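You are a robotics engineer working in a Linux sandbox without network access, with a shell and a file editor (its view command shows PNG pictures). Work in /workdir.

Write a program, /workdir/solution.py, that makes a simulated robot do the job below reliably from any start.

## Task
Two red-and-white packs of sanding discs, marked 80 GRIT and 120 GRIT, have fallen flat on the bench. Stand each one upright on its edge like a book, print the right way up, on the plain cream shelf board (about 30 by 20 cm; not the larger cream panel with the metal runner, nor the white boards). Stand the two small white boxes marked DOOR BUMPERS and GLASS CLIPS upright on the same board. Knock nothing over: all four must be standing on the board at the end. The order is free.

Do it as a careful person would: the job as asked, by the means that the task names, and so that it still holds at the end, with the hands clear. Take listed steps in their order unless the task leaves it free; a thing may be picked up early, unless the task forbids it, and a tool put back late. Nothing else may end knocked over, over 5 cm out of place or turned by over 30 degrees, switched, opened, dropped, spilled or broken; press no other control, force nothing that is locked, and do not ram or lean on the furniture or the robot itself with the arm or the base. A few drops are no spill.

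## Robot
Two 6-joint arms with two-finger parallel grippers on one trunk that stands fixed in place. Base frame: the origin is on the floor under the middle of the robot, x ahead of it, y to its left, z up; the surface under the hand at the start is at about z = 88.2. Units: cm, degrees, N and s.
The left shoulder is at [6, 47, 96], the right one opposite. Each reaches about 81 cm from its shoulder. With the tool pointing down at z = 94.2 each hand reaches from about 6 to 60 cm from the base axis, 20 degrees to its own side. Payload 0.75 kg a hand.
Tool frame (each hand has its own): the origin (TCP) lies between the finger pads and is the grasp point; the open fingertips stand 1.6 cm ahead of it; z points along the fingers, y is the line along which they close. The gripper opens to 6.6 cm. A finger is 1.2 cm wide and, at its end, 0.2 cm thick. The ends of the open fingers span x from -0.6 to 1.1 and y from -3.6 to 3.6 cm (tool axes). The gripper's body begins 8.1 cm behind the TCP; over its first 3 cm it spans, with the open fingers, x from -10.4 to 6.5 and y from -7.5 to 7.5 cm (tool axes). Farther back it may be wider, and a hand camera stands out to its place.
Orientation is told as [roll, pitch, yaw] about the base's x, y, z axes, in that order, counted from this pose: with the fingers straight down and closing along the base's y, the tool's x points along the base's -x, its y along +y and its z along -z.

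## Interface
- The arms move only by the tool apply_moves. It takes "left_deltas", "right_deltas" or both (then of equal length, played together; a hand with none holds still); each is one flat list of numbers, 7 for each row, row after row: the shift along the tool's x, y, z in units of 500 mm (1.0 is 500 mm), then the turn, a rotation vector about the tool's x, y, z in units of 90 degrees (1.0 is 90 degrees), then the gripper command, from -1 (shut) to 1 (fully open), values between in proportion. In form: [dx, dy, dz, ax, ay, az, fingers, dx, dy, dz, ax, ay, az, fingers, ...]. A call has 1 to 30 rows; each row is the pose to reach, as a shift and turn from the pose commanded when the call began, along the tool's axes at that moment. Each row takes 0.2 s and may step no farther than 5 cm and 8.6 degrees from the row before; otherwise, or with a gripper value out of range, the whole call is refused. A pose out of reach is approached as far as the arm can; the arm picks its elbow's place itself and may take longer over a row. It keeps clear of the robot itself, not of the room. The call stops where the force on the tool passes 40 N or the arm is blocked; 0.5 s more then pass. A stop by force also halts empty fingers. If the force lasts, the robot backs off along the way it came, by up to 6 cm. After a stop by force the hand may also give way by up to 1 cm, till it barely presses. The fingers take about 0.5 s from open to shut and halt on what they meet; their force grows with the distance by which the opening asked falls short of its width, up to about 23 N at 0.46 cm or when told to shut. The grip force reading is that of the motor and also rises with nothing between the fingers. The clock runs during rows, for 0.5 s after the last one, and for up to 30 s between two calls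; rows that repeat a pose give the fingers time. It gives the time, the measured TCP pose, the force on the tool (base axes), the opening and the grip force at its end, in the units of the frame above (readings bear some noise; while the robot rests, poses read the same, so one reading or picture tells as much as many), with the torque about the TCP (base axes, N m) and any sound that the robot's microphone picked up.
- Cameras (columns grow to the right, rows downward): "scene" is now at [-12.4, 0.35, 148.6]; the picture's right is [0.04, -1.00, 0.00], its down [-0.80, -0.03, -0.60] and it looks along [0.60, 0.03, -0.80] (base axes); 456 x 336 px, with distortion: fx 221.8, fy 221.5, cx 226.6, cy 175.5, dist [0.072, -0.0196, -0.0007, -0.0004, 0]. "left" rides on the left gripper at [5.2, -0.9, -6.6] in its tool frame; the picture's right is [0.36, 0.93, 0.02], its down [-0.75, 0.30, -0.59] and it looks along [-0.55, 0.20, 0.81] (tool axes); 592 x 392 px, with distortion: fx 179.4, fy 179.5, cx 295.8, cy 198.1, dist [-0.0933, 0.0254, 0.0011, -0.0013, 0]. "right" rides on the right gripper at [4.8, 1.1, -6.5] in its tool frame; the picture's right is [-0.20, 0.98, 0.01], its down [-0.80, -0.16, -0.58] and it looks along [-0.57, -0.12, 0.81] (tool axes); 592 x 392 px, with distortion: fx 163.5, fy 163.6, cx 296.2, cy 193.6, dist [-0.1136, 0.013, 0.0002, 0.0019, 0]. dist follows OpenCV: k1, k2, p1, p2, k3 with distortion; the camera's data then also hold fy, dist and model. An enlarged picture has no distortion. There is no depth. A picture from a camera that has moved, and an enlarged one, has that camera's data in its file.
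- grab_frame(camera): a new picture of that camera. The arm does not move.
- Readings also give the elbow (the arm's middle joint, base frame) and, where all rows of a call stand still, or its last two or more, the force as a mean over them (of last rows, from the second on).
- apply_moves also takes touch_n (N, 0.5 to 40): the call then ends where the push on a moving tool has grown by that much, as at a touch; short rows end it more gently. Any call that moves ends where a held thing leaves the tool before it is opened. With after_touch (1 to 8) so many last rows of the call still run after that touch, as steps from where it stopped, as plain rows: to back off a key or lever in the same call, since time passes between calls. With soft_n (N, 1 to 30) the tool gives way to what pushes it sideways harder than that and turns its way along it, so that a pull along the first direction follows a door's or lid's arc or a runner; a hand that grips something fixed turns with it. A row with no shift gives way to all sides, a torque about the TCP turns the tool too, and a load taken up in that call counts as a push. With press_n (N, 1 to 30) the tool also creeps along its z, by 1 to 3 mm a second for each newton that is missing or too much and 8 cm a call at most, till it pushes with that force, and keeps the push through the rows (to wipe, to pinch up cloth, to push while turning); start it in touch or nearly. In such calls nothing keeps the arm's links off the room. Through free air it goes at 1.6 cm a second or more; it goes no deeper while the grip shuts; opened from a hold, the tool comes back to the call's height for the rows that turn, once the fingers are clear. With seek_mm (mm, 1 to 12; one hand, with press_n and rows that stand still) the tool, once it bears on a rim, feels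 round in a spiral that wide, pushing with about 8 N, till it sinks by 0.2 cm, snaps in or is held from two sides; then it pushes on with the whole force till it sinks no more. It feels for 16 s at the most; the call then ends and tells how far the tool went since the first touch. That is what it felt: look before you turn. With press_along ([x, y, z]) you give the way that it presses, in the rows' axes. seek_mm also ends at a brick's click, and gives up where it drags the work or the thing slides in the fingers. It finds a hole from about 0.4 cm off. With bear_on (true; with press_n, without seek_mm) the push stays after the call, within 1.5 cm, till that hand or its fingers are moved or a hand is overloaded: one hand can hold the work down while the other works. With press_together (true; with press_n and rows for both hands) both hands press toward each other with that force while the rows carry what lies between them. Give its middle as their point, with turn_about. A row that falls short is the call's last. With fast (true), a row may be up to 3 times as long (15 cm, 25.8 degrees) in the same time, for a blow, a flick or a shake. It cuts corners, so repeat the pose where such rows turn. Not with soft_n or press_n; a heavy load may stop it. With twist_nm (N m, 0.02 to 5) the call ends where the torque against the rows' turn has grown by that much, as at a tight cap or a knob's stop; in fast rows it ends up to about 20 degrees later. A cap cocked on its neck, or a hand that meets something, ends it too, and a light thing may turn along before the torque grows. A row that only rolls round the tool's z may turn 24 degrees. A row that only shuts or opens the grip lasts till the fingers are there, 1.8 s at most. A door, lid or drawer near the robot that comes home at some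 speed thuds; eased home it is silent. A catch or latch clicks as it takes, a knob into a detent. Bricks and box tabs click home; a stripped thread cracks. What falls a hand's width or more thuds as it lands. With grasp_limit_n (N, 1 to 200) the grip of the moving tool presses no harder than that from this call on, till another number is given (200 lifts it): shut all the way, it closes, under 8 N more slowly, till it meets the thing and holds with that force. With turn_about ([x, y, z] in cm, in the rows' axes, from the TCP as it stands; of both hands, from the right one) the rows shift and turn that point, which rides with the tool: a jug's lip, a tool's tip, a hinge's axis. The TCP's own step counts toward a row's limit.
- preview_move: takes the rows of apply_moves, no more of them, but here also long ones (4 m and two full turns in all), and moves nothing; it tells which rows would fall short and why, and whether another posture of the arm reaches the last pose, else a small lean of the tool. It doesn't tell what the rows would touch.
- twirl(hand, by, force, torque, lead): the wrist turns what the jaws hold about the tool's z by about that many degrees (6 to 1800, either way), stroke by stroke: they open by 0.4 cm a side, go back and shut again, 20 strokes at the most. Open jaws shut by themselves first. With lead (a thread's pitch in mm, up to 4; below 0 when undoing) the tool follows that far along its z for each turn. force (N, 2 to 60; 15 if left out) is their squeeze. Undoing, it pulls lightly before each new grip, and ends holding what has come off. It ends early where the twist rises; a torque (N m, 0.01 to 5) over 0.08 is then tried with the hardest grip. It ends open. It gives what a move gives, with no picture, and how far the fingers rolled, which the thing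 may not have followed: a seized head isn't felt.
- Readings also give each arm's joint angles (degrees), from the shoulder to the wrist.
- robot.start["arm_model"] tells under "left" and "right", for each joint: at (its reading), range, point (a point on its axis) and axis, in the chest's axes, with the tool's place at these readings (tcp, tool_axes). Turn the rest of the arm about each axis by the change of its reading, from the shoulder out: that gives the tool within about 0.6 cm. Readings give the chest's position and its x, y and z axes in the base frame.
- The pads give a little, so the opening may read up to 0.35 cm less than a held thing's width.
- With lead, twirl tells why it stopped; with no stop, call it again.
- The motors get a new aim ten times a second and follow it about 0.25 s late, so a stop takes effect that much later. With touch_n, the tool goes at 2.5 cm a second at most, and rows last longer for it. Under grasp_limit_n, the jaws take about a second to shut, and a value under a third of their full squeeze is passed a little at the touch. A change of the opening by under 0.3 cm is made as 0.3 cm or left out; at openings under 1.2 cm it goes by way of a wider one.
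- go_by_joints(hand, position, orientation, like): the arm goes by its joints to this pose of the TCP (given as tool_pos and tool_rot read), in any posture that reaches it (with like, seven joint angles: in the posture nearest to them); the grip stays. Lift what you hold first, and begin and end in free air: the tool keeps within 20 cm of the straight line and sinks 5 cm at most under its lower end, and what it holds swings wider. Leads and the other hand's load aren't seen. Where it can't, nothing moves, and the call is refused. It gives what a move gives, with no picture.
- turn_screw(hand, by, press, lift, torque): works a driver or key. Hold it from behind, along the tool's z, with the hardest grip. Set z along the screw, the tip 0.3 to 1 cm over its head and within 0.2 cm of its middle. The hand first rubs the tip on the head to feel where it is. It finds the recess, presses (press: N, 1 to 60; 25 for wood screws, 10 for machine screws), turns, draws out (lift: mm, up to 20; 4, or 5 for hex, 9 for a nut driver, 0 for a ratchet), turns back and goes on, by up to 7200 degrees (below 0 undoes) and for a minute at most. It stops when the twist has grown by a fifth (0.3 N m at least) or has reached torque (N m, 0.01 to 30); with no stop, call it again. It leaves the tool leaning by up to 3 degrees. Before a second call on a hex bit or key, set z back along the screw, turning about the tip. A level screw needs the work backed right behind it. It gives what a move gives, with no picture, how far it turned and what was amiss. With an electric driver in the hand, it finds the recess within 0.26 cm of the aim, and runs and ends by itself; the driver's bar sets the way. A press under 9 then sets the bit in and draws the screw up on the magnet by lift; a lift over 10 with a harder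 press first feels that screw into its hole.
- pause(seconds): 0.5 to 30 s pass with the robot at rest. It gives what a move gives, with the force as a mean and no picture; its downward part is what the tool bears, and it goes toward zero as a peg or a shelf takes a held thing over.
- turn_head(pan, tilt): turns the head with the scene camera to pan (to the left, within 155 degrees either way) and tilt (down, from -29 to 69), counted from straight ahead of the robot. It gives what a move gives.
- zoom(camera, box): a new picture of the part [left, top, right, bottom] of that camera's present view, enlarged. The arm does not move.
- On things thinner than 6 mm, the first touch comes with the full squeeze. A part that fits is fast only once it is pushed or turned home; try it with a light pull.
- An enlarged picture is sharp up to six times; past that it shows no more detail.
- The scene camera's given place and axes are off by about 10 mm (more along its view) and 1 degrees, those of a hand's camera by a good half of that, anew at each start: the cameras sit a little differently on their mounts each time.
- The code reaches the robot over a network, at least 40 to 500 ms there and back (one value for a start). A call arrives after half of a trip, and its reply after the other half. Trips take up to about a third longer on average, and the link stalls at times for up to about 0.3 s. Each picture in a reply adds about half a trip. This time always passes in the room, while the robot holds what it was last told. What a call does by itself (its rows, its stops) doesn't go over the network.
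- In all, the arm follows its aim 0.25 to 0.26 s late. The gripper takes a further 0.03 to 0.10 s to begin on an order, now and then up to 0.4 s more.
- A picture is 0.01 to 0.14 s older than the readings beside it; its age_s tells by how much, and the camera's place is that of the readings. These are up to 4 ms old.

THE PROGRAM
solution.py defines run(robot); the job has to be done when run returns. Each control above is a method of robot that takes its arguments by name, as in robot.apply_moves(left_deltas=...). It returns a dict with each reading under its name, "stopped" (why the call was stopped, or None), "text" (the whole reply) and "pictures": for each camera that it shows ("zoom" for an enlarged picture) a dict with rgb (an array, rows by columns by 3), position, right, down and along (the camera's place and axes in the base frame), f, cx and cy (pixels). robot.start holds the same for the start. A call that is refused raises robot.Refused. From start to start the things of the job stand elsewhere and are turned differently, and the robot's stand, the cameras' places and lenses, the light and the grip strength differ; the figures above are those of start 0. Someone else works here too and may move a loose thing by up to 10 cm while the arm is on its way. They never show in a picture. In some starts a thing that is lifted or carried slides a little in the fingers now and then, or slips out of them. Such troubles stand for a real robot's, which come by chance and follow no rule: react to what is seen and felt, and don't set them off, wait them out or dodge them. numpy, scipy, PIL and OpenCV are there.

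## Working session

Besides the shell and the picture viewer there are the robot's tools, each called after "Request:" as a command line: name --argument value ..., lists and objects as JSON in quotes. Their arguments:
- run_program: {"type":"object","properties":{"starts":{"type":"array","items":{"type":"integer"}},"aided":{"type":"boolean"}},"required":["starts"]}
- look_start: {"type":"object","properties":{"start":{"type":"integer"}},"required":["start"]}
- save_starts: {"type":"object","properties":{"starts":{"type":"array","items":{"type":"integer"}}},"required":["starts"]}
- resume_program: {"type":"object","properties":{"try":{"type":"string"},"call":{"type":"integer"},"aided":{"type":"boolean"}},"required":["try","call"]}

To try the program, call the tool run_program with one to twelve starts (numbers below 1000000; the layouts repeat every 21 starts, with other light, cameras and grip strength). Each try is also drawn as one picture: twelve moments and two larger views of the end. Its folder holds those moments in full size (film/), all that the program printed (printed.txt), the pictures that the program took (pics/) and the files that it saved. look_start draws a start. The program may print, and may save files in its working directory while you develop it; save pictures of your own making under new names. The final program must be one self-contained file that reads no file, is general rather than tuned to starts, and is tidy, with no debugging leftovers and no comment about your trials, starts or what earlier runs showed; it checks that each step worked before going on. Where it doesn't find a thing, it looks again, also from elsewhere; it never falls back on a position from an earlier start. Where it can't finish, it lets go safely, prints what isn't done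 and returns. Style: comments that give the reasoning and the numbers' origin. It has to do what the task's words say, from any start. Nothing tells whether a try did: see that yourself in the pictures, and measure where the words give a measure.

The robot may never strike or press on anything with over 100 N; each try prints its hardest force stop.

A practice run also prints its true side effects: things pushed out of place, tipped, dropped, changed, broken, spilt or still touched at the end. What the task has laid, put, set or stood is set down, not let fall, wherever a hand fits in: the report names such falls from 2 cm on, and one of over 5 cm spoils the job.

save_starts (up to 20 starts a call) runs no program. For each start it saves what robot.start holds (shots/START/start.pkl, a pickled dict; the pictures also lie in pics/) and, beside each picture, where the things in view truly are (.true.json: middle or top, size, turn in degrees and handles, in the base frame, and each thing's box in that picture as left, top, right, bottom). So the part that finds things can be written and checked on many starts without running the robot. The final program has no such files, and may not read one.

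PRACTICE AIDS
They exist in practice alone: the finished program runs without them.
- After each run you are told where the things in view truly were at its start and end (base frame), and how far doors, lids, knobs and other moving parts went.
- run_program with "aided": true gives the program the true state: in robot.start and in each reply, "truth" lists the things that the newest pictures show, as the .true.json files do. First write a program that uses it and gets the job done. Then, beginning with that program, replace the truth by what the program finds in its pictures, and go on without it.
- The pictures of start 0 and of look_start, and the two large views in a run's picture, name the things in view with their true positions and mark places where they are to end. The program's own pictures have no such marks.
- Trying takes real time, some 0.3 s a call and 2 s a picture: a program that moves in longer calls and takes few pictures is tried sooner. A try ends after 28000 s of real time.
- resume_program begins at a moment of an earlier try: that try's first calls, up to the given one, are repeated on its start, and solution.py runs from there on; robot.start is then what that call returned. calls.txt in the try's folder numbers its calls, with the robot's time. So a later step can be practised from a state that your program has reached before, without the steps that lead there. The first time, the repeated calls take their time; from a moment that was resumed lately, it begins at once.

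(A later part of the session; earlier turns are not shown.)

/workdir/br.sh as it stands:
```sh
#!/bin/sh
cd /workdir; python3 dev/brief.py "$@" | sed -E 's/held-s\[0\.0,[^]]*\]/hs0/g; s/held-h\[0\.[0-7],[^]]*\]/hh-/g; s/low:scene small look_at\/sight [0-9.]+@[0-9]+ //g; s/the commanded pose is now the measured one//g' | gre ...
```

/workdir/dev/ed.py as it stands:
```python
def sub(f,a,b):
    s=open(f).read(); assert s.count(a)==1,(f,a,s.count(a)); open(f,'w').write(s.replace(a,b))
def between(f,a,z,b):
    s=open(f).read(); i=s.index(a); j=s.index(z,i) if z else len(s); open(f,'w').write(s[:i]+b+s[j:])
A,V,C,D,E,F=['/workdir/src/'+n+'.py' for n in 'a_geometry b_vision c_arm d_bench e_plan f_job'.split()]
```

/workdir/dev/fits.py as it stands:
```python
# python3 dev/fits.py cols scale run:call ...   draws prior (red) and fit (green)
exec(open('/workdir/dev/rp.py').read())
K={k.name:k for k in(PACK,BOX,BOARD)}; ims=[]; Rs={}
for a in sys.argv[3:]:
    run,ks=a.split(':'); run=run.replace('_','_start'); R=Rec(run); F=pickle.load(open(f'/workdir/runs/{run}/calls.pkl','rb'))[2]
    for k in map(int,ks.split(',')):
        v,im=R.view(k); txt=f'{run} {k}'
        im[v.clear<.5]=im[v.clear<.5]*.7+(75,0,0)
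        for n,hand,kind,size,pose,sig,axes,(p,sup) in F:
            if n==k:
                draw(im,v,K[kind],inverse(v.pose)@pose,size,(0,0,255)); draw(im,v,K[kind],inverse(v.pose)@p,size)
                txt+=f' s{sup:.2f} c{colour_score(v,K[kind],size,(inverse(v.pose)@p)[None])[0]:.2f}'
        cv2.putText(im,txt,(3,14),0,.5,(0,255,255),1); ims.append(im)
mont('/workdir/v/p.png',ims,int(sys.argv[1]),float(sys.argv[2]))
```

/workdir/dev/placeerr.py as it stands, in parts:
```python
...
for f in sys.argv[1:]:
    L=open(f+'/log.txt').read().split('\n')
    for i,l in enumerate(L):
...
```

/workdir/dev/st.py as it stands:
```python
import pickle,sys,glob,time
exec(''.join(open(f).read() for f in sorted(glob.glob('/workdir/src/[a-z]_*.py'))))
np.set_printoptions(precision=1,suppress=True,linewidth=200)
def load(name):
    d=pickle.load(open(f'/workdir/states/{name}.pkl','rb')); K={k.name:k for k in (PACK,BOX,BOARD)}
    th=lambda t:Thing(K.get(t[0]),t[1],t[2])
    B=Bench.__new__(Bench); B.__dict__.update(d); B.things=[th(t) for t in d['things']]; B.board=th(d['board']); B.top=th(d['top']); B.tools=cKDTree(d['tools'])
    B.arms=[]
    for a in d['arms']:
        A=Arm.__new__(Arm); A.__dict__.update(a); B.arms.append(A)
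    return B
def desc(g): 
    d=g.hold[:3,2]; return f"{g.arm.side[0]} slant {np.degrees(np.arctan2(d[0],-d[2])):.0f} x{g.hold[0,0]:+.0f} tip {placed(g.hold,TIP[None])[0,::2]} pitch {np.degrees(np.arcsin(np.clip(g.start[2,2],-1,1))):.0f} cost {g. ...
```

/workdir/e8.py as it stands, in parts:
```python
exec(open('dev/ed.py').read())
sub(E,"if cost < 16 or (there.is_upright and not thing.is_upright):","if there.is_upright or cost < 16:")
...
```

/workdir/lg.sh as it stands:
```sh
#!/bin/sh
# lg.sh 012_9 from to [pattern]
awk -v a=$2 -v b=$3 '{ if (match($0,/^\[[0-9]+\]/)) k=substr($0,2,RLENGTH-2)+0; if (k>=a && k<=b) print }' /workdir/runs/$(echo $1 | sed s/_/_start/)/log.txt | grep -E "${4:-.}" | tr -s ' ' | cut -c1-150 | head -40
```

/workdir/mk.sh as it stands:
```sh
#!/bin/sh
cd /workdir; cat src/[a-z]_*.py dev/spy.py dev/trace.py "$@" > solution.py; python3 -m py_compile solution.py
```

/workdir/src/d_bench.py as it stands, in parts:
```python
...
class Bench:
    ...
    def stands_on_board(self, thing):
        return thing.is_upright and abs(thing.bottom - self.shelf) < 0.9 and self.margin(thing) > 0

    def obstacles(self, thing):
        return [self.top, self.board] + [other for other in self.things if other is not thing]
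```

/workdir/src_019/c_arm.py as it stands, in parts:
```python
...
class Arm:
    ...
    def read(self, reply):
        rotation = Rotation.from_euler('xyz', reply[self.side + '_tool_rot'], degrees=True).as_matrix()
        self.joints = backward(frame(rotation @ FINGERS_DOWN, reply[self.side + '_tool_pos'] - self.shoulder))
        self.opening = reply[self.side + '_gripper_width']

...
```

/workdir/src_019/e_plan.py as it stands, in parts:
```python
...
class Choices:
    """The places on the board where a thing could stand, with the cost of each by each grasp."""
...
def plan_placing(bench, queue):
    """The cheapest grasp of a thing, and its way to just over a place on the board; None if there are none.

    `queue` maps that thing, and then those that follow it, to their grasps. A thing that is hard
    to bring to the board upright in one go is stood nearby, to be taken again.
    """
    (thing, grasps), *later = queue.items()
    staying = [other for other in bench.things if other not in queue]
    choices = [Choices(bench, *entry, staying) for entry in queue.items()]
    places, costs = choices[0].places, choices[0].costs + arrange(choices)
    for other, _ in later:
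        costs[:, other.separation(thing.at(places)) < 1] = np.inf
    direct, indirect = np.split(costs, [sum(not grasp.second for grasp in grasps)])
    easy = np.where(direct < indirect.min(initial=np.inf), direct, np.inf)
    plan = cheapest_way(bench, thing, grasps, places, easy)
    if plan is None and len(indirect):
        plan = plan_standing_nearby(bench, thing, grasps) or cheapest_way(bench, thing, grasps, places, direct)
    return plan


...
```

```bash
cd /workdir && tail -1 /tmp/t33_new.txt; grep -H "look_at/follow" runs/01[3-9]_*/log.txt | awk '{print $7, $1, $4}' | sed 's#runs/##; s#/log.txt##' | sort -n | awk '$1>0' > /tmp/fo.txt; wc -l /tmp/fo.txt; head -30 /tmp/fo.txt | tr '\n' ';'; python3 dev/fits.py 3 1.2 019_117:148,161,203
```

```text
200 [200 200 200]
2419 /tmp/fo.txt
0.36 013_start47:[30] small;0.36 015_start60:[30] small;0.47 014_start49:[403] pack;0.49 014_start42:[262] small;0.53 016_start68:[174] pack;0.57 013_start50:[120] pack;0.57 014_start49:[592] pack;0.65 014_start49:[553] pack;0.68 014_start42:[223] small;0.69 014_start42:[160] small;0.69 014_start49:[477] pack;0.69 014_start49:[515] pack;0.70 014_start42:[93] small;0.71 019_start117:[203] pack;0.72 015_start56:[201] pack;0.73 014_start49:[379] pack;0.73 014_start55:[151] small;0.73 015_start56:[145] pack;0.73 019_start117:[148] pack;0.73 019_start117:[161] pack;0.74 013_start47:[55] shelf;0.74 015_start56:[162] pack;0.74 019_start109:[171] small;0.75 014_start55:[206] small;0.75 015_start56:[200] pack;0.77 014_start49:[259] pack;0.77 014_start49:[298] pack;0.77 014_start49:[338] pack;0.77 014_start54:[208] pack;0.78 013_start53:[194] shelf;
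```

View /workdir/v/p.png

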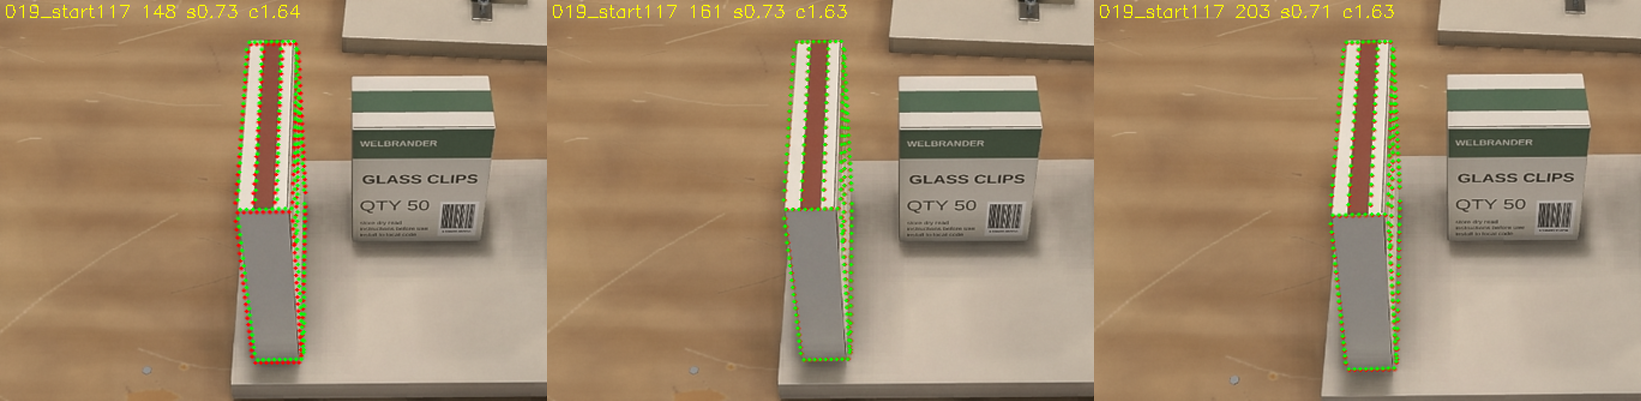

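```bash
cd /workdir && python3 - <<'E'
exec(open('dev/ed.py').read())
sub(D,'''        return [self.top, self.board] + [other for other in self.things if other is not thing]
''','''        return [self.top, self.board] + self.others(thing)
''')
sub(D,'''    def obstacles(self, thing):
''','''    def others(self, *things):
        """The other cartons. One that has gone missing from the board may only be hidden there, so it counts."""
        hidden = [other for other in self.missing if other.pose is not None and self.stands_on_board(other)]
        return [other for other in self.things + hidden if other not in things]

    def obstacles(self, thing):
''')
sub(E,'''    staying = [other for other in bench.things if other not in queue]
    choices = [Choices(bench, *entry, staying) for entry in queue.items()]
''','''    choices = [Choices(bench, *entry, bench.others(*queue)) for entry in queue.items()]
''')
E
./mk.sh && rm -rf src_020 && cp -r src src_020 && python3 -c "import solution" && awk 'length>118' src/*.py | wc -l; timeout 400 python3 t23.py 5 3 15 2>&1 | tail -4 | cut -c1-200
```

```text
0
  File "<string>", line 1654, in advance
  File "<string>", line 1056, in obstacles
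  File "<string>", line 1052, in others
AttributeError: 'Bench' object has no attribute 'missing'
```

Request:
run_program --starts '[123,125,1000,2001,3002,4003,5004,6005]'

```text
start 123: the program ran to its end; ended at 657 s after 374 calls; force stops 0; side effects: none; picture: runs/020_start123/film.png
truly, at the start (base frame, cm): sanding disc pack middle [31.4, 20.5, 90.4], turned -78.0 degrees; adjustable shelf middle [40.4, -8.5, 89.8], turned 94.0 degrees; sanding disc pack middle [26.4, -32.9, 90.4], turned -94.0 degrees; hardware kit box middle [45.4, -43.7, 94.4], turned 23.0 degrees; hardware kit box middle [56.3, 15.9, 94.4], turned -121.0 degrees; impact driver direction switch middle [61.7, -48.7, 111.9], turned to -25.0 degrees (shut -25.0, open 25.0); impact driver middle [66.2, -48.2, 102.5], turned 6.0 degrees; impact driver trigger middle [65.9, -48.2, 103.6], slid to -0.0 (shut 0.0, open 0.8); cabinet knob middle [46.6, -58.6, 90.2], turned -132.0 degrees; hinge mounting plate middle [64.1, -13.6, 91.0], slid to -0.0 (shut 0.0, open 1.2); battery pack middle [64.3, -48.4, 91.4], turned 6.0 degrees; cabinet side panel middle [71.6, -19.3, 89.8], turned -96.0 degrees
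truly, at the end (base frame, cm): sanding disc pack middle [40.3, -19.2, 97.5], turned -176.0 degrees; adjustable shelf middle [40.4, -8.5, 89.8], turned 94.0 degrees; sanding disc pack middle [32.9, -2.9, 97.5], turned -86.0 degrees; hardware kit box middle [45.3, -9.2, 96.2], turned 94.0 degrees; hardware kit box middle [43.0, 2.5, 96.2], turned -175.0 degrees; impact driver direction switch middle [61.7, -48.7, 111.9], turned to -25.0 degrees (shut -25.0, open 25.0); cabinet knob middle [46.6, -58.6, 90.2], turned -132.0 degrees; carpenter pencil middle [36.7, 73.6, 89.2], turned 86.0 degrees; impact driver middle [66.2, -48.2, 102.5], turned 6.0 degrees; bar pull middle [42.6, 73.2, 89.4], turned -94.0 degrees; cordless drill middle [71.3, 45.8, 102.5], turned -8.0 degrees; cabinet knob middle [52.6, -73.8, 90.2], turned -147.0 degrees; slab drawer front middle [32.0, -83.0, 89.8], turned -112.0 degrees; battery pack middle [64.3, -48.4, 91.4], turned 6.0 degrees; battery pack middle [64.0, -66.6, 91.4], turned 1.0 degrees; battery pack middle [66.8, 46.4, 91.4], turned -8.0 degrees
truly, parts that move: impact driver direction switch turns from -25 (shut) to 25 (open) degrees: -25 at the start, -25 to -25 on the way, -25 at the end; impact driver trigger slides from 0 (shut) to 8 (open) mm: -0 at the start, -0 to -0 on the way, -0 at the end; hinge mounting plate slides from 0 (shut) to 12 (open) mm: -0 at the start, -0 to -0 on the way, -0 at the end; cordless drill direction switch turns from -25 (shut) to 25 (open) degrees: -25 at the start, -25 to -25 on the way, -25 at the end; cordless drill trigger slides from 0 (shut) to 8 (open) mm: -0 at the start, -0 to -0 on the way, -0 at the end; toggle clamp lever turns from 0 (shut) to 80 (open) degrees: 80 at the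 start, 80 to 80 on the way, 80 at the end; right dowel slides from 0 (shut) to 14 (open) mm: -0 at the start, -0 to -0 on the way, -0 at the end; left runner screw slides from 0 (shut) to 12 (open) mm: 12 at the start, 12 to 12 on the way, 12 at the end
Trouble with a small box: it has been moved. Looking again.
Trouble with a small box: it has been moved. Looking again.
Trouble with a small box: it has been moved. Looking again.
Done: both packs and both boxes stand upright on the board.

start 125: the program ran to its end; ended at 281 s after 209 calls; force stops 0; side effects: none; picture: runs/020_start125/film.png
truly, at the start (base frame, cm): sanding disc pack middle [26.3, 26.1, 89.9], turned -89.0 degrees; adjustable shelf middle [37.0, 1.5, 89.2], turned -83.0 degrees; sanding disc pack middle [26.9, -27.9, 89.9], turned -89.0 degrees; hardware kit box middle [41.6, -27.4, 93.7], turned -57.0 degrees; hardware kit box middle [51.0, 20.4, 93.7], turned -88.0 degrees; hinge mounting plate middle [62.3, -5.3, 90.4], slid to -0.0 (shut 0.0, open 1.2)
truly, at the end (base frame, cm): sanding disc pack middle [34.2, 13.2, 97.4], turned 7.0 degrees; adjustable shelf middle [37.0, 1.5, 89.2], turned -83.0 degrees; sanding disc pack middle [31.7, -3.9, 97.4], turned 98.0 degrees; hardware kit box middle [41.8, -8.8, 95.5], turned 8.0 degrees; hardware kit box middle [40.4, 3.1, 95.5], turned -83.0 degrees; cordless drill direction switch middle [57.8, 55.1, 111.4], turned to -25.0 degrees (shut -25.0, open 25.0); cordless drill middle [64.8, 54.7, 101.9], turned -3.0 degrees; cabinet knob middle [50.0, -56.6, 89.7], turned -113.0 degrees; cabinet knob middle [50.6, -64.9, 89.7], turned -95.0 degrees; slab drawer front middle [35.3, -78.3, 89.3], turned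 -92.0 degrees; impact driver middle [67.4, -39.4, 101.9], turned 11.0 degrees; carpenter pencil middle [25.8, 79.6, 88.7], turned 96.0 degrees; battery pack middle [60.3, 54.9, 90.8], turned -3.0 degrees; bar pull middle [35.8, 80.6, 88.9], turned -86.0 degrees; battery pack middle [67.6, -56.8, 90.8], turned -29.0 degrees; battery pack middle [65.5, -39.8, 90.8], turned 11.0 degrees
truly, parts that move: hinge mounting plate slides from 0 (shut) to 12 (open) mm: -0 at the start, -0 to -0 on the way, -0 at the end; cordless drill direction switch turns from -25 (shut) to 25 (open) degrees: -25 at the start, -25 to -25 on the way, -25 at the end; cordless drill trigger slides from 0 (shut) to 8 (open) mm: -0 at the start, -0 to -0 on the way, -0 at the end; impact driver trigger slides from 0 (shut) to 8 (open) mm: -0 at the start, -0 to -0 on the way, -0 at the end; impact driver direction switch turns from -25 (shut) to 25 (open) degrees: -25 at the start, -25 to -25 on the way, -25 at the end; toggle clamp lever turns from 0 (shut) to 80 (open) degrees: 80 at the start, 80 to 80 on the way, 80 at the end; right dowel slides from 0 (shut) to 14 (open) mm: -0 at the start, -0 to -0 on the way, -0 at the end; front hinge plate screw slides from 0 (shut) to 12 (open) mm: 0 at the start, 0 to 0 on the way, 0 at the end
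Done: both packs and both boxes stand upright on the board.

start 1000: the program ran to its end; ended at 287 s after 202 calls; force stops 0; side effects: none; picture: runs/020_start1000/film.png
truly, at the start (base frame, cm): sanding disc pack middle [27.9, 22.7, 90.2], turned -86.0 degrees; adjustable shelf middle [34.4, -2.2, 89.5], turned 91.0 degrees; sanding disc pack middle [31.6, -31.2, 90.2], turned -86.0 degrees; hardware kit box middle [46.0, -31.8, 94.2], turned 158.0 degrees; hardware kit box middle [67.5, 14.4, 94.2], turned 2.0 degrees; hinge mounting plate middle [63.0, -5.6, 90.7], slid to -0.0 (shut 0.0, open 1.2)
truly, at the end (base frame, cm): sanding disc pack middle [28.4, 2.4, 98.0], turned -89.0 degrees; adjustable shelf middle [34.4, -2.2, 89.5], turned 91.0 degrees; sanding disc pack middle [33.0, -14.2, 98.0], turned 1.0 degrees; hardware kit box middle [39.0, -3.3, 96.0], turned -89.0 degrees; hardware kit box middle [38.0, 8.4, 96.0], turned 1.0 degrees; cordless drill direction switch middle [57.0, 53.8, 111.7], turned to -25.0 degrees (shut -25.0, open 25.0); cordless drill middle [64.1, 53.8, 102.3], turned 0.0 degrees; bar pull middle [36.5, 73.8, 89.2], turned -102.0 degrees; cabinet knob middle [54.2, -52.4, 90.1], turned -106.0 degrees; battery pack middle [59.6, 53.8, 91.1], turned 0.0 degrees; impact driver direction switch middle [67.6, -41.0, 111.7], turned to -25.0 degrees (shut -25.0, open 25.0); slab drawer front middle [41.5, -80.6, 89.6], turned -90.0 degrees; carpenter pencil middle [23.9, 80.6, 89.0], turned -80.0 degrees; cabinet knob middle [61.4, -63.5, 90.1], turned -47.0 degrees; impact driver middle [72.0, -39.9, 102.3], turned 14.0 degrees; battery pack middle [54.2, 88.5, 103.6], turned -166.0 degrees
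truly, parts that move: hinge mounting plate slides from 0 (shut) to 12 (open) mm: -0 at the start, -0 to -0 on the way, -0 at the end; cordless drill direction switch turns from -25 (shut) to 25 (open) degrees: -25 at the start, -25 to -25 on the way, -25 at the end; cordless drill trigger slides from 0 (shut) to 8 (open) mm: -0 at the start, -0 to -0 on the way, -0 at the end; sander switch turns from -25 (shut) to 25 (open) degrees: -25 at the start, -25 to -25 on the way, -25 at the end; impact driver direction switch turns from -25 (shut) to 25 (open) degrees: -25 at the start, -25 to -25 on the way, -25 at the end; toggle clamp lever turns from 0 (shut) to 80 (open) degrees: 80 at the start, 80 to 80 on the way, 80 at the end; drawer runner rail slides from 0 (shut) to 12 (open) mm: -0 at the start, -0 to -0 on the way, -0 at the end; front hinge plate screw slides from 0 (shut) to 12 (open) mm: 0 at the start, 0 to 0 on the way, 0 at the end
Done: both packs and both boxes stand upright on the board.

start 2001: the program ran to its end; ended at 330 s after 212 calls; force stops 0; side effects: none; picture: runs/020_start2001/film.png
truly, at the start (base frame, cm): sanding disc pack middle [28.4, 24.0, 88.8], turned -89.0 degrees; adjustable shelf middle [37.5, -3.1, 88.1], turned -5.0 degrees; sanding disc pack middle [29.0, -30.0, 88.8], turned -89.0 degrees; hardware kit box middle [55.9, 19.3, 92.8], turned 134.0 degrees; hardware kit box middle [47.9, -19.6, 92.8], turned -17.0 degrees; hinge mounting plate middle [63.9, -7.8, 89.3], slid to -0.0 (shut 0.0, open 1.2)
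truly, at the end (base frame, cm): sanding disc pack middle [41.4, 2.6, 96.1], turned 174.0 degrees; adjustable shelf middle [37.5, -3.1, 88.1], turned -5.0 degrees; sanding disc pack middle [31.1, -8.3, 96.1], turned 175.0 degrees; hardware kit box middle [27.2, 1.4, 94.6], turned 85.0 degrees; hardware kit box middle [45.5, -9.0, 94.6], turned -5.0 degrees; cordless drill middle [67.2, 52.9, 100.9], turned -3.0 degrees; cabinet knob middle [54.6, -56.8, 88.7], turned -60.0 degrees; carpenter pencil middle [30.4, 77.9, 87.6], turned -89.0 degrees; bar pull middle [36.4, 78.0, 87.8], turned -89.0 degrees; slab drawer front middle [42.4, -75.9, 88.2], turned -136.0 degrees; impact driver middle [69.7, -41.1, 100.9], turned 11.0 degrees; cabinet knob middle [58.5, -62.9, 88.7], turned -51.0 degrees; battery pack middle [62.7, 53.2, 89.7], turned -3.0 degrees
truly, parts that move: hinge mounting plate slides from 0 (shut) to 12 (open) mm: -0 at the start, -0 to -0 on the way, -0 at the end; impact driver direction switch turns from -25 (shut) to 25 (open) degrees: -25 at the start, -25 to -25 on the way, -25 at the end; impact driver trigger slides from 0 (shut) to 8 (open) mm: -0 at the start, -0 to -0 on the way, -0 at the end; cordless drill direction switch turns from -25 (shut) to 25 (open) degrees: -25 at the start, -25 to -25 on the way, -25 at the end; cordless drill trigger slides from 0 (shut) to 8 (open) mm: -0 at the start, -0 to -0 on the way, -0 at the end; toggle clamp lever turns from 0 (shut) to 80 (open) degrees: 80 at the start, 80 to 80 on the way, 80 at the end; front hinge plate screw slides from 0 (shut) to 12 (open) mm: 0 at the start, 0 to 0 on the way, 0 at the end; back hinge plate screw slides from 0 (shut) to 12 (open) mm: 0 at the start, 0 to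 0 on the way, 0 at the end
Trouble with a pack of sanding discs: it has been moved. Looking again.
Done: both packs and both boxes stand upright on the board.

start 3002: the program ran to its end; ended at 378 s after 208 calls; force stops 0; side effects: none; picture: runs/020_start3002/film.png
truly, at the start (base frame, cm): sanding disc pack middle [26.3, 26.1, 89.9], turned -89.0 degrees; adjustable shelf middle [37.0, 1.5, 89.2], turned -83.0 degrees; sanding disc pack middle [26.9, -27.9, 89.9], turned -89.0 degrees; hardware kit box middle [41.6, -27.4, 93.7], turned -57.0 degrees; hardware kit box middle [51.0, 20.4, 93.7], turned -88.0 degrees; hinge mounting plate middle [62.3, -5.3, 90.4], slid to -0.0 (shut 0.0, open 1.2)
truly, at the end (base frame, cm): sanding disc pack middle [35.6, 12.3, 97.4], turned 8.0 degrees; adjustable shelf middle [37.0, 1.5, 89.2], turned -83.0 degrees; sanding disc pack middle [31.0, -5.2, 97.4], turned 97.0 degrees; hardware kit box middle [41.8, -7.4, 95.5], turned 8.0 degrees; hardware kit box middle [39.7, 3.1, 95.5], turned 7.0 degrees; cordless drill direction switch middle [57.8, 55.1, 111.4], turned to -25.0 degrees (shut -25.0, open 25.0); cordless drill middle [64.8, 54.7, 101.9], turned -3.0 degrees; cabinet knob middle [50.0, -56.6, 89.7], turned -113.0 degrees; cordless drill trigger middle [62.0, 54.8, 103.1], slid to -0.0 (shut 0.0, open 0.8); impact driver direction switch middle [62.9, -40.2, 111.4], turned to -25.0 degrees (shut -25.0, open 25.0); cabinet knob middle [50.6, -64.9, 89.7], turned -95.0 degrees; slab drawer front middle [35.3, -78.3, 89.3], turned -92.0 degrees; impact driver middle [67.4, -39.4, 101.9], turned 11.0 degrees; battery pack middle [60.3, 54.9, 90.8], turned -3.0 degrees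; carpenter pencil middle [25.8, 79.6, 88.7], turned 96.0 degrees; bar pull middle [35.8, 80.6, 88.9], turned -86.0 degrees
truly, parts that move: hinge mounting plate slides from 0 (shut) to 12 (open) mm: -0 at the start, -0 to -0 on the way, -0 at the end; cordless drill direction switch turns from -25 (shut) to 25 (open) degrees: -25 at the start, -25 to -25 on the way, -25 at the end; cordless drill trigger slides from 0 (shut) to 8 (open) mm: -0 at the start, -0 to -0 on the way, -0 at the end; impact driver direction switch turns from -25 (shut) to 25 (open) degrees: -25 at the start, -25 to -25 on the way, -25 at the end; toggle clamp lever turns from 0 (shut) to 80 (open) degrees: 80 at the start, 80 to 80 on the way, 80 at the end; right dowel slides from 0 (shut) to 14 (open) mm: -0 at the start, -0 to -0 on the way, -0 at the end; front hinge plate screw slides from 0 (shut) to 12 (open) mm: 0 at the start, 0 to 0 on the way, 0 at the end; back hinge plate screw slides from 0 (shut) to 12 (open) mm: 0 at the start, 0 to 0 on the way, 0 at the end
Done: both packs and both boxes stand upright on the board.

start 4003: the program ran to its end; ended at 316 s after 210 calls; force stops 0; side effects: none; picture: runs/020_start4003/film.png
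truly, at the start (base frame, cm): sanding disc pack middle [27.9, 22.7, 90.2], turned -86.0 degrees; adjustable shelf middle [34.4, -2.2, 89.5], turned 91.0 degrees; sanding disc pack middle [31.6, -31.2, 90.2], turned -86.0 degrees; hardware kit box middle [46.0, -31.8, 94.2], turned 158.0 degrees; hardware kit box middle [67.5, 14.4, 94.2], turned 2.0 degrees; hinge mounting plate middle [63.0, -5.6, 90.7], slid to -0.0 (shut 0.0, open 1.2); impact driver direction switch middle [67.6, -41.0, 111.7], turned to -25.0 degrees (shut -25.0, open 25.0)
truly, at the end (base frame, cm): sanding disc pack middle [27.3, 1.3, 98.0], turned -89.0 degrees; adjustable shelf middle [34.4, -2.2, 89.5], turned 91.0 degrees; sanding disc pack middle [33.2, -14.1, 98.0], turned 1.0 degrees; hardware kit box middle [39.1, -3.6, 96.0], turned -90.0 degrees; hardware kit box middle [37.8, 8.3, 96.0], turned 0.0 degrees; cordless drill direction switch middle [57.0, 53.8, 111.7], turned to -25.0 degrees (shut -25.0, open 25.0); cordless drill middle [64.1, 53.8, 102.3], turned 0.0 degrees; bar pull middle [36.5, 73.8, 89.2], turned -102.0 degrees; cabinet knob middle [54.2, -52.4, 90.1], turned -106.0 degrees; battery pack middle [59.6, 53.8, 91.1], turned 0.0 degrees; slab drawer front middle [41.5, -80.6, 89.6], turned -90.0 degrees; carpenter pencil middle [23.9, 80.6, 89.0], turned -80.0 degrees; cabinet knob middle [61.4, -63.5, 90.1], turned -47.0 degrees; impact driver middle [72.0, -39.9, 102.3], turned 14.0 degrees; battery pack middle [54.2, 88.5, 103.6], turned -166.0 degrees; sander switch middle [51.2, 87.7, 95.2], turned to -25.0 degrees (shut -25.0, open 25.0)
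truly, parts that move: hinge mounting plate slides from 0 (shut) to 12 (open) mm: -0 at the start, -0 to -0 on the way, -0 at the end; impact driver direction switch turns from -25 (shut) to 25 (open) degrees: -25 at the start, -25 to -25 on the way, -25 at the end; cordless drill direction switch turns from -25 (shut) to 25 (open) degrees: -25 at the start, -25 to -25 on the way, -25 at the end; cordless drill trigger slides from 0 (shut) to 8 (open) mm: -0 at the start, -0 to -0 on the way, -0 at the end; toggle clamp lever turns from 0 (shut) to 80 (open) degrees: 80 at the start, 80 to 80 on the way, 80 at the end; drawer runner rail slides from 0 (shut) to 12 (open) mm: -0 at the start, -0 to -0 on the way, -0 at the end; front hinge plate screw slides from 0 (shut) to 12 (open) mm: 0 at the start, 0 to 0 on the way, 0 at the end; back hinge plate screw slides from 0 (shut) to 12 (open) mm: 0 at the start, 0 to 0 on the way, 0 at the end
Done: both packs and both boxes stand upright on the board.

start 5004: the program ran to its end; ended at 316 s after 219 calls; force stops 0; side effects: none; picture: runs/020_start5004/film.png
truly, at the start (base frame, cm): sanding disc pack middle [28.4, 24.0, 88.8], turned -89.0 degrees; adjustable shelf middle [37.5, -3.1, 88.1], turned -5.0 degrees; sanding disc pack middle [29.0, -30.0, 88.8], turned -89.0 degrees; hardware kit box middle [55.9, 19.3, 92.8], turned 134.0 degrees; hardware kit box middle [47.9, -19.6, 92.8], turned -17.0 degrees; hinge mounting plate middle [63.9, -7.8, 89.3], slid to -0.0 (shut 0.0, open 1.2)
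truly, at the end (base frame, cm): sanding disc pack middle [25.4, -0.9, 96.1], turned 84.0 degrees; adjustable shelf middle [37.5, -3.1, 88.1], turned -5.0 degrees; sanding disc pack middle [37.9, -9.5, 96.1], turned -6.0 degrees; hardware kit box middle [48.7, -0.5, 94.6], turned 84.0 degrees; hardware kit box middle [37.3, 0.6, 94.6], turned -6.0 degrees; cordless drill direction switch middle [60.1, 53.3, 110.3], turned to -25.0 degrees (shut -25.0, open 25.0); cordless drill middle [67.2, 52.9, 100.9], turned -3.0 degrees; impact driver direction switch middle [65.1, -42.0, 110.3], turned to -25.0 degrees (shut -25.0, open 25.0); cabinet knob middle [54.6, -56.9, 88.7], turned -60.0 degrees; slab drawer front middle [42.3, -75.9, 88.2], turned -136.0 degrees; carpenter pencil middle [30.4, 77.9, 87.6], turned -89.0 degrees; bar pull middle [36.4, 78.0, 87.8], turned -89.0 degrees; impact driver middle [69.6, -41.2, 100.9], turned 11.0 degrees; cabinet knob middle [58.5, -62.9, 88.7], turned -51.0 degrees; battery pack middle [62.7, 53.2, 89.7], turned -3.0 degrees
truly, parts that move: hinge mounting plate slides from 0 (shut) to 12 (open) mm: -0 at the start, -0 to -0 on the way, -0 at the end; cordless drill direction switch turns from -25 (shut) to 25 (open) degrees: -25 at the start, -25 to -25 on the way, -25 at the end; cordless drill trigger slides from 0 (shut) to 8 (open) mm: -0 at the start, -0 to -0 on the way, -0 at the end; impact driver direction switch turns from -25 (shut) to 25 (open) degrees: -25 at the start, -25 to -25 on the way, -25 at the end; toggle clamp lever turns from 0 (shut) to 80 (open) degrees: 80 at the start, 80 to 80 on the way, 80 at the end; front hinge plate screw slides from 0 (shut) to 12 (open) mm: 0 at the start, 0 to 0 on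 the way, 0 at the end; back hinge plate screw slides from 0 (shut) to 12 (open) mm: 0 at the start, 0 to 0 on the way, 0 at the end; impact driver trigger slides from 0 (shut) to 8 (open) mm: -0 at the start, -0 to -0 on the way, -0 at the end
Trouble with a pack of sanding discs: it has been moved. Looking again.
Done: both packs and both boxes stand upright on the board.

start 6005: the program ran to its end; ended at 270 s after 192 calls; force stops 0; side effects: none; picture: runs/020_start6005/film.png
truly, at the start (base frame, cm): sanding disc pack middle [26.3, 26.1, 89.9], turned -89.0 degrees; adjustable shelf middle [37.0, 1.5, 89.2], turned -83.0 degrees; sanding disc pack middle [26.9, -27.9, 89.9], turned -89.0 degrees; hardware kit box middle [41.6, -27.4, 93.7], turned -57.0 degrees; hardware kit box middle [51.0, 20.4, 93.7], turned -88.0 degrees; hinge mounting plate middle [62.3, -5.3, 90.4], slid to -0.0 (shut 0.0, open 1.2); impact driver direction switch middle [62.9, -40.3, 111.4], turned to -25.0 degrees (shut -25.0, open 25.0); impact driver middle [67.4, -39.4, 101.9], turned 11.0 degrees; impact driver trigger middle [67.1, -39.5, 103.1], slid to -0.0 (shut 0.0, open 0.8); cabinet side panel middle [69.5, -11.3, 89.2], turned -98.0 degrees
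truly, at the end (base frame, cm): sanding disc pack middle [35.4, 12.3, 97.4], turned 8.0 degrees; adjustable shelf middle [37.0, 1.5, 89.2], turned -83.0 degrees; sanding disc pack middle [37.2, -10.4, 97.4], turned 7.0 degrees; hardware kit box middle [31.0, 0.7, 95.5], turned -83.0 degrees; hardware kit box middle [42.1, 0.8, 95.5], turned -82.0 degrees; cordless drill direction switch middle [57.8, 55.1, 111.4], turned to -25.0 degrees (shut -25.0, open 25.0); cordless drill middle [64.9, 54.7, 101.9], turned -3.0 degrees; cabinet knob middle [49.9, -56.7, 89.7], turned -113.0 degrees; cordless drill trigger middle [62.0, 54.8, 103.1], slid to -0.0 (shut 0.0, open 0.8); impact driver direction switch middle [62.9, -40.3, 111.4], turned to -25.0 degrees (shut -25.0, open 25.0); cabinet knob middle [50.6, -64.9, 89.7], turned -95.0 degrees; slab drawer front middle [35.3, -78.3, 89.3], turned -92.0 degrees; impact driver middle [67.4, -39.4, 101.9], turned 11.0 degrees; carpenter pencil middle [25.9, 79.6, 88.7], turned 96.0 degrees; battery pack middle [60.4, 54.9, 90.8], turned -3.0 degrees; bar pull middle [35.9, 80.6, 88.9], turned -86.0 degrees
truly, parts that move: hinge mounting plate slides from 0 (shut) to 12 (open) mm: -0 at the start, -0 to -0 on the way, -0 at the end; impact driver direction switch turns from -25 (shut) to 25 (open) degrees: -25 at the start, -25 to -25 on the way, -25 at the end; impact driver trigger slides from 0 (shut) to 8 (open) mm: -0 at the start, -0 to -0 on the way, -0 at the end; cordless drill direction switch turns from -25 (shut) to 25 (open) degrees: -25 at the start, -25 to -25 on the way, -25 at the end; cordless drill trigger slides from 0 (shut) to 8 (open) mm: -0 at the start, -0 to -0 on the way, -0 at the end; toggle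 clamp lever turns from 0 (shut) to 80 (open) degrees: 80 at the start, 80 to 80 on the way, 80 at the end; right dowel slides from 0 (shut) to 14 (open) mm: -0 at the start, -0 to -0 on the way, -0 at the end; front hinge plate screw slides from 0 (shut) to 12 (open) mm: 0 at the start, 0 to 0 on the way, 0 at the end
Done: both packs and both boxes stand upright on the board.
```

```bash
cd /workdir && sed -i 's/    B.arms=\[\]/    B.arms=[]; B.missing=[]/' dev/st.py; ./br.sh runs/020_* | cut -c1-1500
```

```text
== 020_start1000 | small:l,-70,c2.6@12 hs0@29 | small:r,28,c0.4@53 slide@91 | pack:r,21,c1.3@108 held-s[0.9,-1.0,0.3,0.0,0.5,-0.5,-0.1]@126 slide@150 | pack:l,14,c1.6@167 real 555 cpu 35
== 020_start123 push@12 low:scene small look_at/follow 0.00@31 push@35 low:scene small look_at/follow 0.00@53 | small:l,-63,c2.1@57 low:hand small sight/g 0.00@62 !sight it has been moved@63 | small:l,-63,c2.0@70 low:hand small sight/g 0.00@75 !sight it has been moved@76 | small:l,-56,c2.2@83 low:hand small sight/g 0.00@88 !sight it has been moved@89 | small:l,-49,c3.5@96 hs0@112 held-h[0.8,-0.2,-0.1,-0.2,-1.5,5.5,0.2]@116 | small:r,28,c0.4@138 hh-@154 hh-@159 slide@179 | pack:r,-28,c3.0@197 slide@236 | pack:r,14,c1.4@253 | pack:r,14,c0.1@294 | pack:r,-42,c2.4@335 real 1204 cpu 174
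== 020_start125 | small:l,28,c0.4@12 | small:r,21,c0.2@52 slide@92 | pack:r,21,c1.8@110 slide@149 | pack:l,7,c1.6@167 real 531 cpu 31
== 020_start2001 | small:l,-21,c0.4@12 | small:r,28,c0.4@51 | pack:r,0,c3.7@86 !sight it has been moved@90 slide@98 | pack:r,0,c3.0@115 slide@154 | pack:l,-35,c5.3@172 hs0@193 real 612 cpu 60
== 020_start3002 | small:l,-35,c0.6@12 | small:r,-21,c0.2@51 slide@92 | pack:r,14,c1.5@110 slide@150 | pack:l,7,c1.6@168 real 681 cpu 30
== 020_start4003 | small:l,-77,c4.1@12 hs0@26 | small:r,-28,c0.4@50 slide@90 | pack:r,21,c1.3@108 held-s[0.9,-1.1,-0.1,0.0,-1.6,-1.1,-0.7]@126 slide@150 | pack:l,21,c2.0@167 held-h[0.8,0.7,-1.2,-0.3,0.9,-4.3,0.4]@190 held-s[0.9,-1.1,1.0,0.6,-1.5,1.5,-0.8]@191 real 591 cpu 34
== 020_start5004 | small:l,56,c1.6@12 hh-@28 hh-@33 | small:r,-49,c1.2@51 hs0@67 slide@86 low:hand pack sight/g 0.00@91 low:scene pack look_at/sight 0.00@92 !sight it has been moved@92 low:scene pack look_at/follow 0.00@97 slide@103 | pack:r,14,c2.4@120 held-s[0.9,-1.0,0.3,0.4,-0.6,-1.2,-0.1]@137 slide@162 | pack:l,-21,c2.4@180 real 591 cpu 41
== 020_start6005 | small:l,28,c0.4@12 hh-@27 hh-@32 | small:r,-21,c0.2@53 | pack:r,21,c3.3@96 slide@137 | pack:l,7,c1.6@154 real 507 cpu 33
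```

View /workdir/runs/020_start123/film.png

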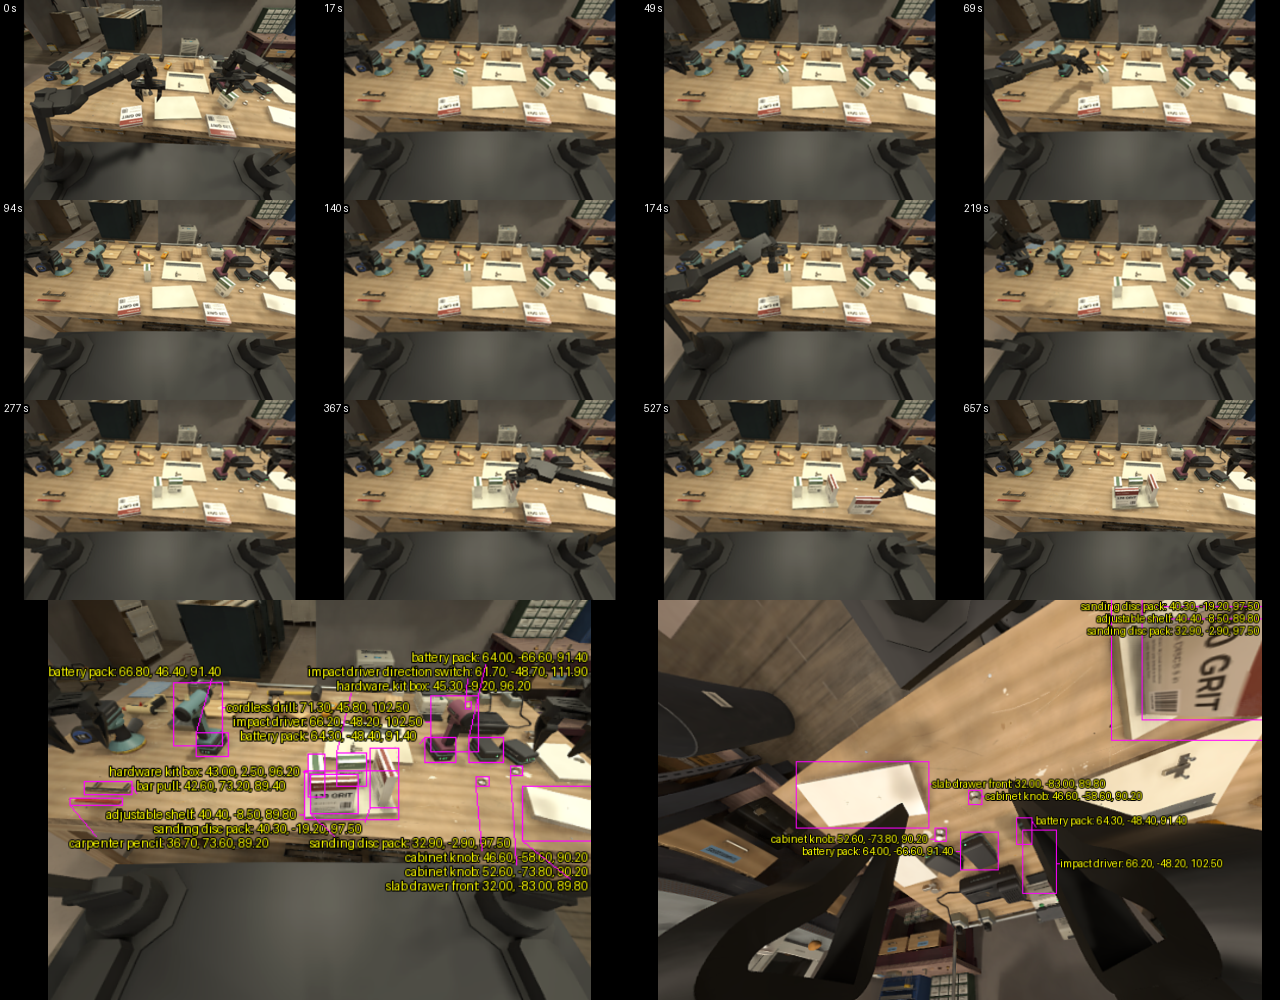

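```bash
cd /workdir && ./lg.sh 020_123 57 64; ./lg.sh 020_123 250 340 'plan_|> |TROUBLE'; python3 dev/fits.py 3 1.0 020_123:59,62,63,75,88,101
```

```text
[57] find True<small [60.95 11.39 95.43] yaw -174.5 up [-0. -0. 1.]>[ 9.13 5.08 11.14]
[57] plan_placing (<left slant -63 tip [0. 0.57] pitch 90 cost 2.1>, arr(15, 4, 4))
[57] > take <small [60.95 11.39 95.43] yaw -174.5 up [-0. -0. 1.]> <left slant -63 tip [0. 0.57] pitch 90 cost 2.1>
[59] fit_near hand small sight/g support 0.89 [-0.01 -0.01 0.21] [-0.3 -0.4 -0.5]
[60] fit_near scene small look_at/sight support 0.97 [ 0.15 -0.18 0. ] [ 0. 0. -2.6]
[61] move [-0.07 -0.1 0.03] [-0.4 0.1 0.1] F [2.0, -4.7, 5.5] w 6.59 q [-52. 31. 79. 73. 52. -97.]
[62] fit_near hand small sight/g support 0.00 [ 0.09 -0.03 0.09] [ 0. -0.2 0. ]
[63] fit_near scene small look_at/sight support 0.00 [ 0. 0. -0.] [-0. 0. 0.]
[63] TROUBLE in sight it has been moved
[253] plan_standing_nearby (<right slant 14 tip [0. 3.69] pitch 12 cost 1.4>, arr(50, 4, 4))
[253] plan_placing (<right slant 14 tip [0. 3.69] pitch 12 cost 1.4>, arr(50, 4, 4))
[253] > take <pack [ 25.02 -33. 91.33] yaw -94.3 up [-0. 1. -0.]> <right slant 14 tip [0. 3.69] pitch 12 cost 1.4>
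[278] > set_down right <pack [ 28.02 -36. 99.55] yaw 90.0 up [0. 0. 1.]>
[294] plan_placing None
[294] plan_placing (<right slant -14 tip [0. 1.93] pitch 90 cost 0.1>, arr(2, 4, 4))
[294] plan_placing (<left slant -49 tip [0.74 0.57] pitch 90 cost 1.4>, arr(2, 4, 4))
[294] plan_placing (<right slant 28 tip [-1.48 3.93] pitch 90 cost 6.6>, arr(3, 4, 4))
[294] plan_standing_nearby (<right slant 14 tip [0. 1.89] pitch 90 cost 0.1>, arr(35, 4, 4))
[294] > take <pack [ 27.96 -36.08 96.74] yaw 89.5 up [ 0. -0. 1.]> <right slant 14 tip [0. 1.89] pitch 90 cost 0.1>
[314] > set_down right <pack [ 27.96 -36.08 99.55] yaw -105.0 up [0. 0. 1.]>
[335] plan_placing (<right slant -42 tip [0. 2.89] pitch 90 cost 2.4>, arr(36, 4, 4))
[335] > take <pack [ 27.63 -35.92 96.74] yaw -105.1 up [-0. 0. 1.]> <right slant -42 tip [0. 2.89] pitch 90 cost 2.4>Traceback (most recent call last):
  File "/workdir/dev/fits.py", line 7, in <module>
    v,im=R.view(k); txt=f'{run} {k}'
         ~~~~~~^^^
  File "<string>", line 25, in view
ValueError: not enough values to unpack (expected 1, got 0)
```

View /workdir/v/p.png

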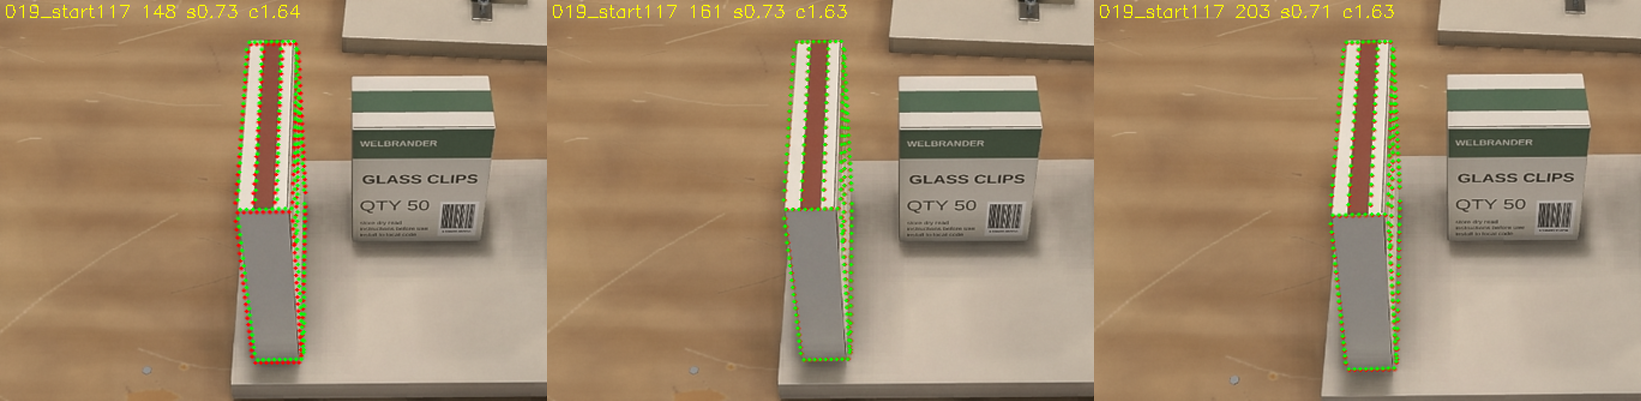

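```bash
cd /workdir && ./lg.sh 020_123 96 104 fit_near; python3 dev/fits.py 3 1.0 020_123:59,62,63,75,88,102
```

```text
[96] fit_near scene small look_at/follow support 0.98 [0. 0. 0.] [ 0. -0. -0.]
[99] fit_near hand small sight/g support 0.81 [-0.03 -0.09 0.16] [-0.3 0. -0.2]
[100] fit_near scene small look_at/sight support 0.00 [ 0. 0. -0.] [-0. -0. -0.]
[102] fit_near hand small sight/g support 0.91 [-0.03 0.03 0.03] [-0.1 0.2 -0.1]
[103] fit_near scene small look_at/sight support 0.00 [ 0. 0. -0.] [-0. -0. -0.]
```

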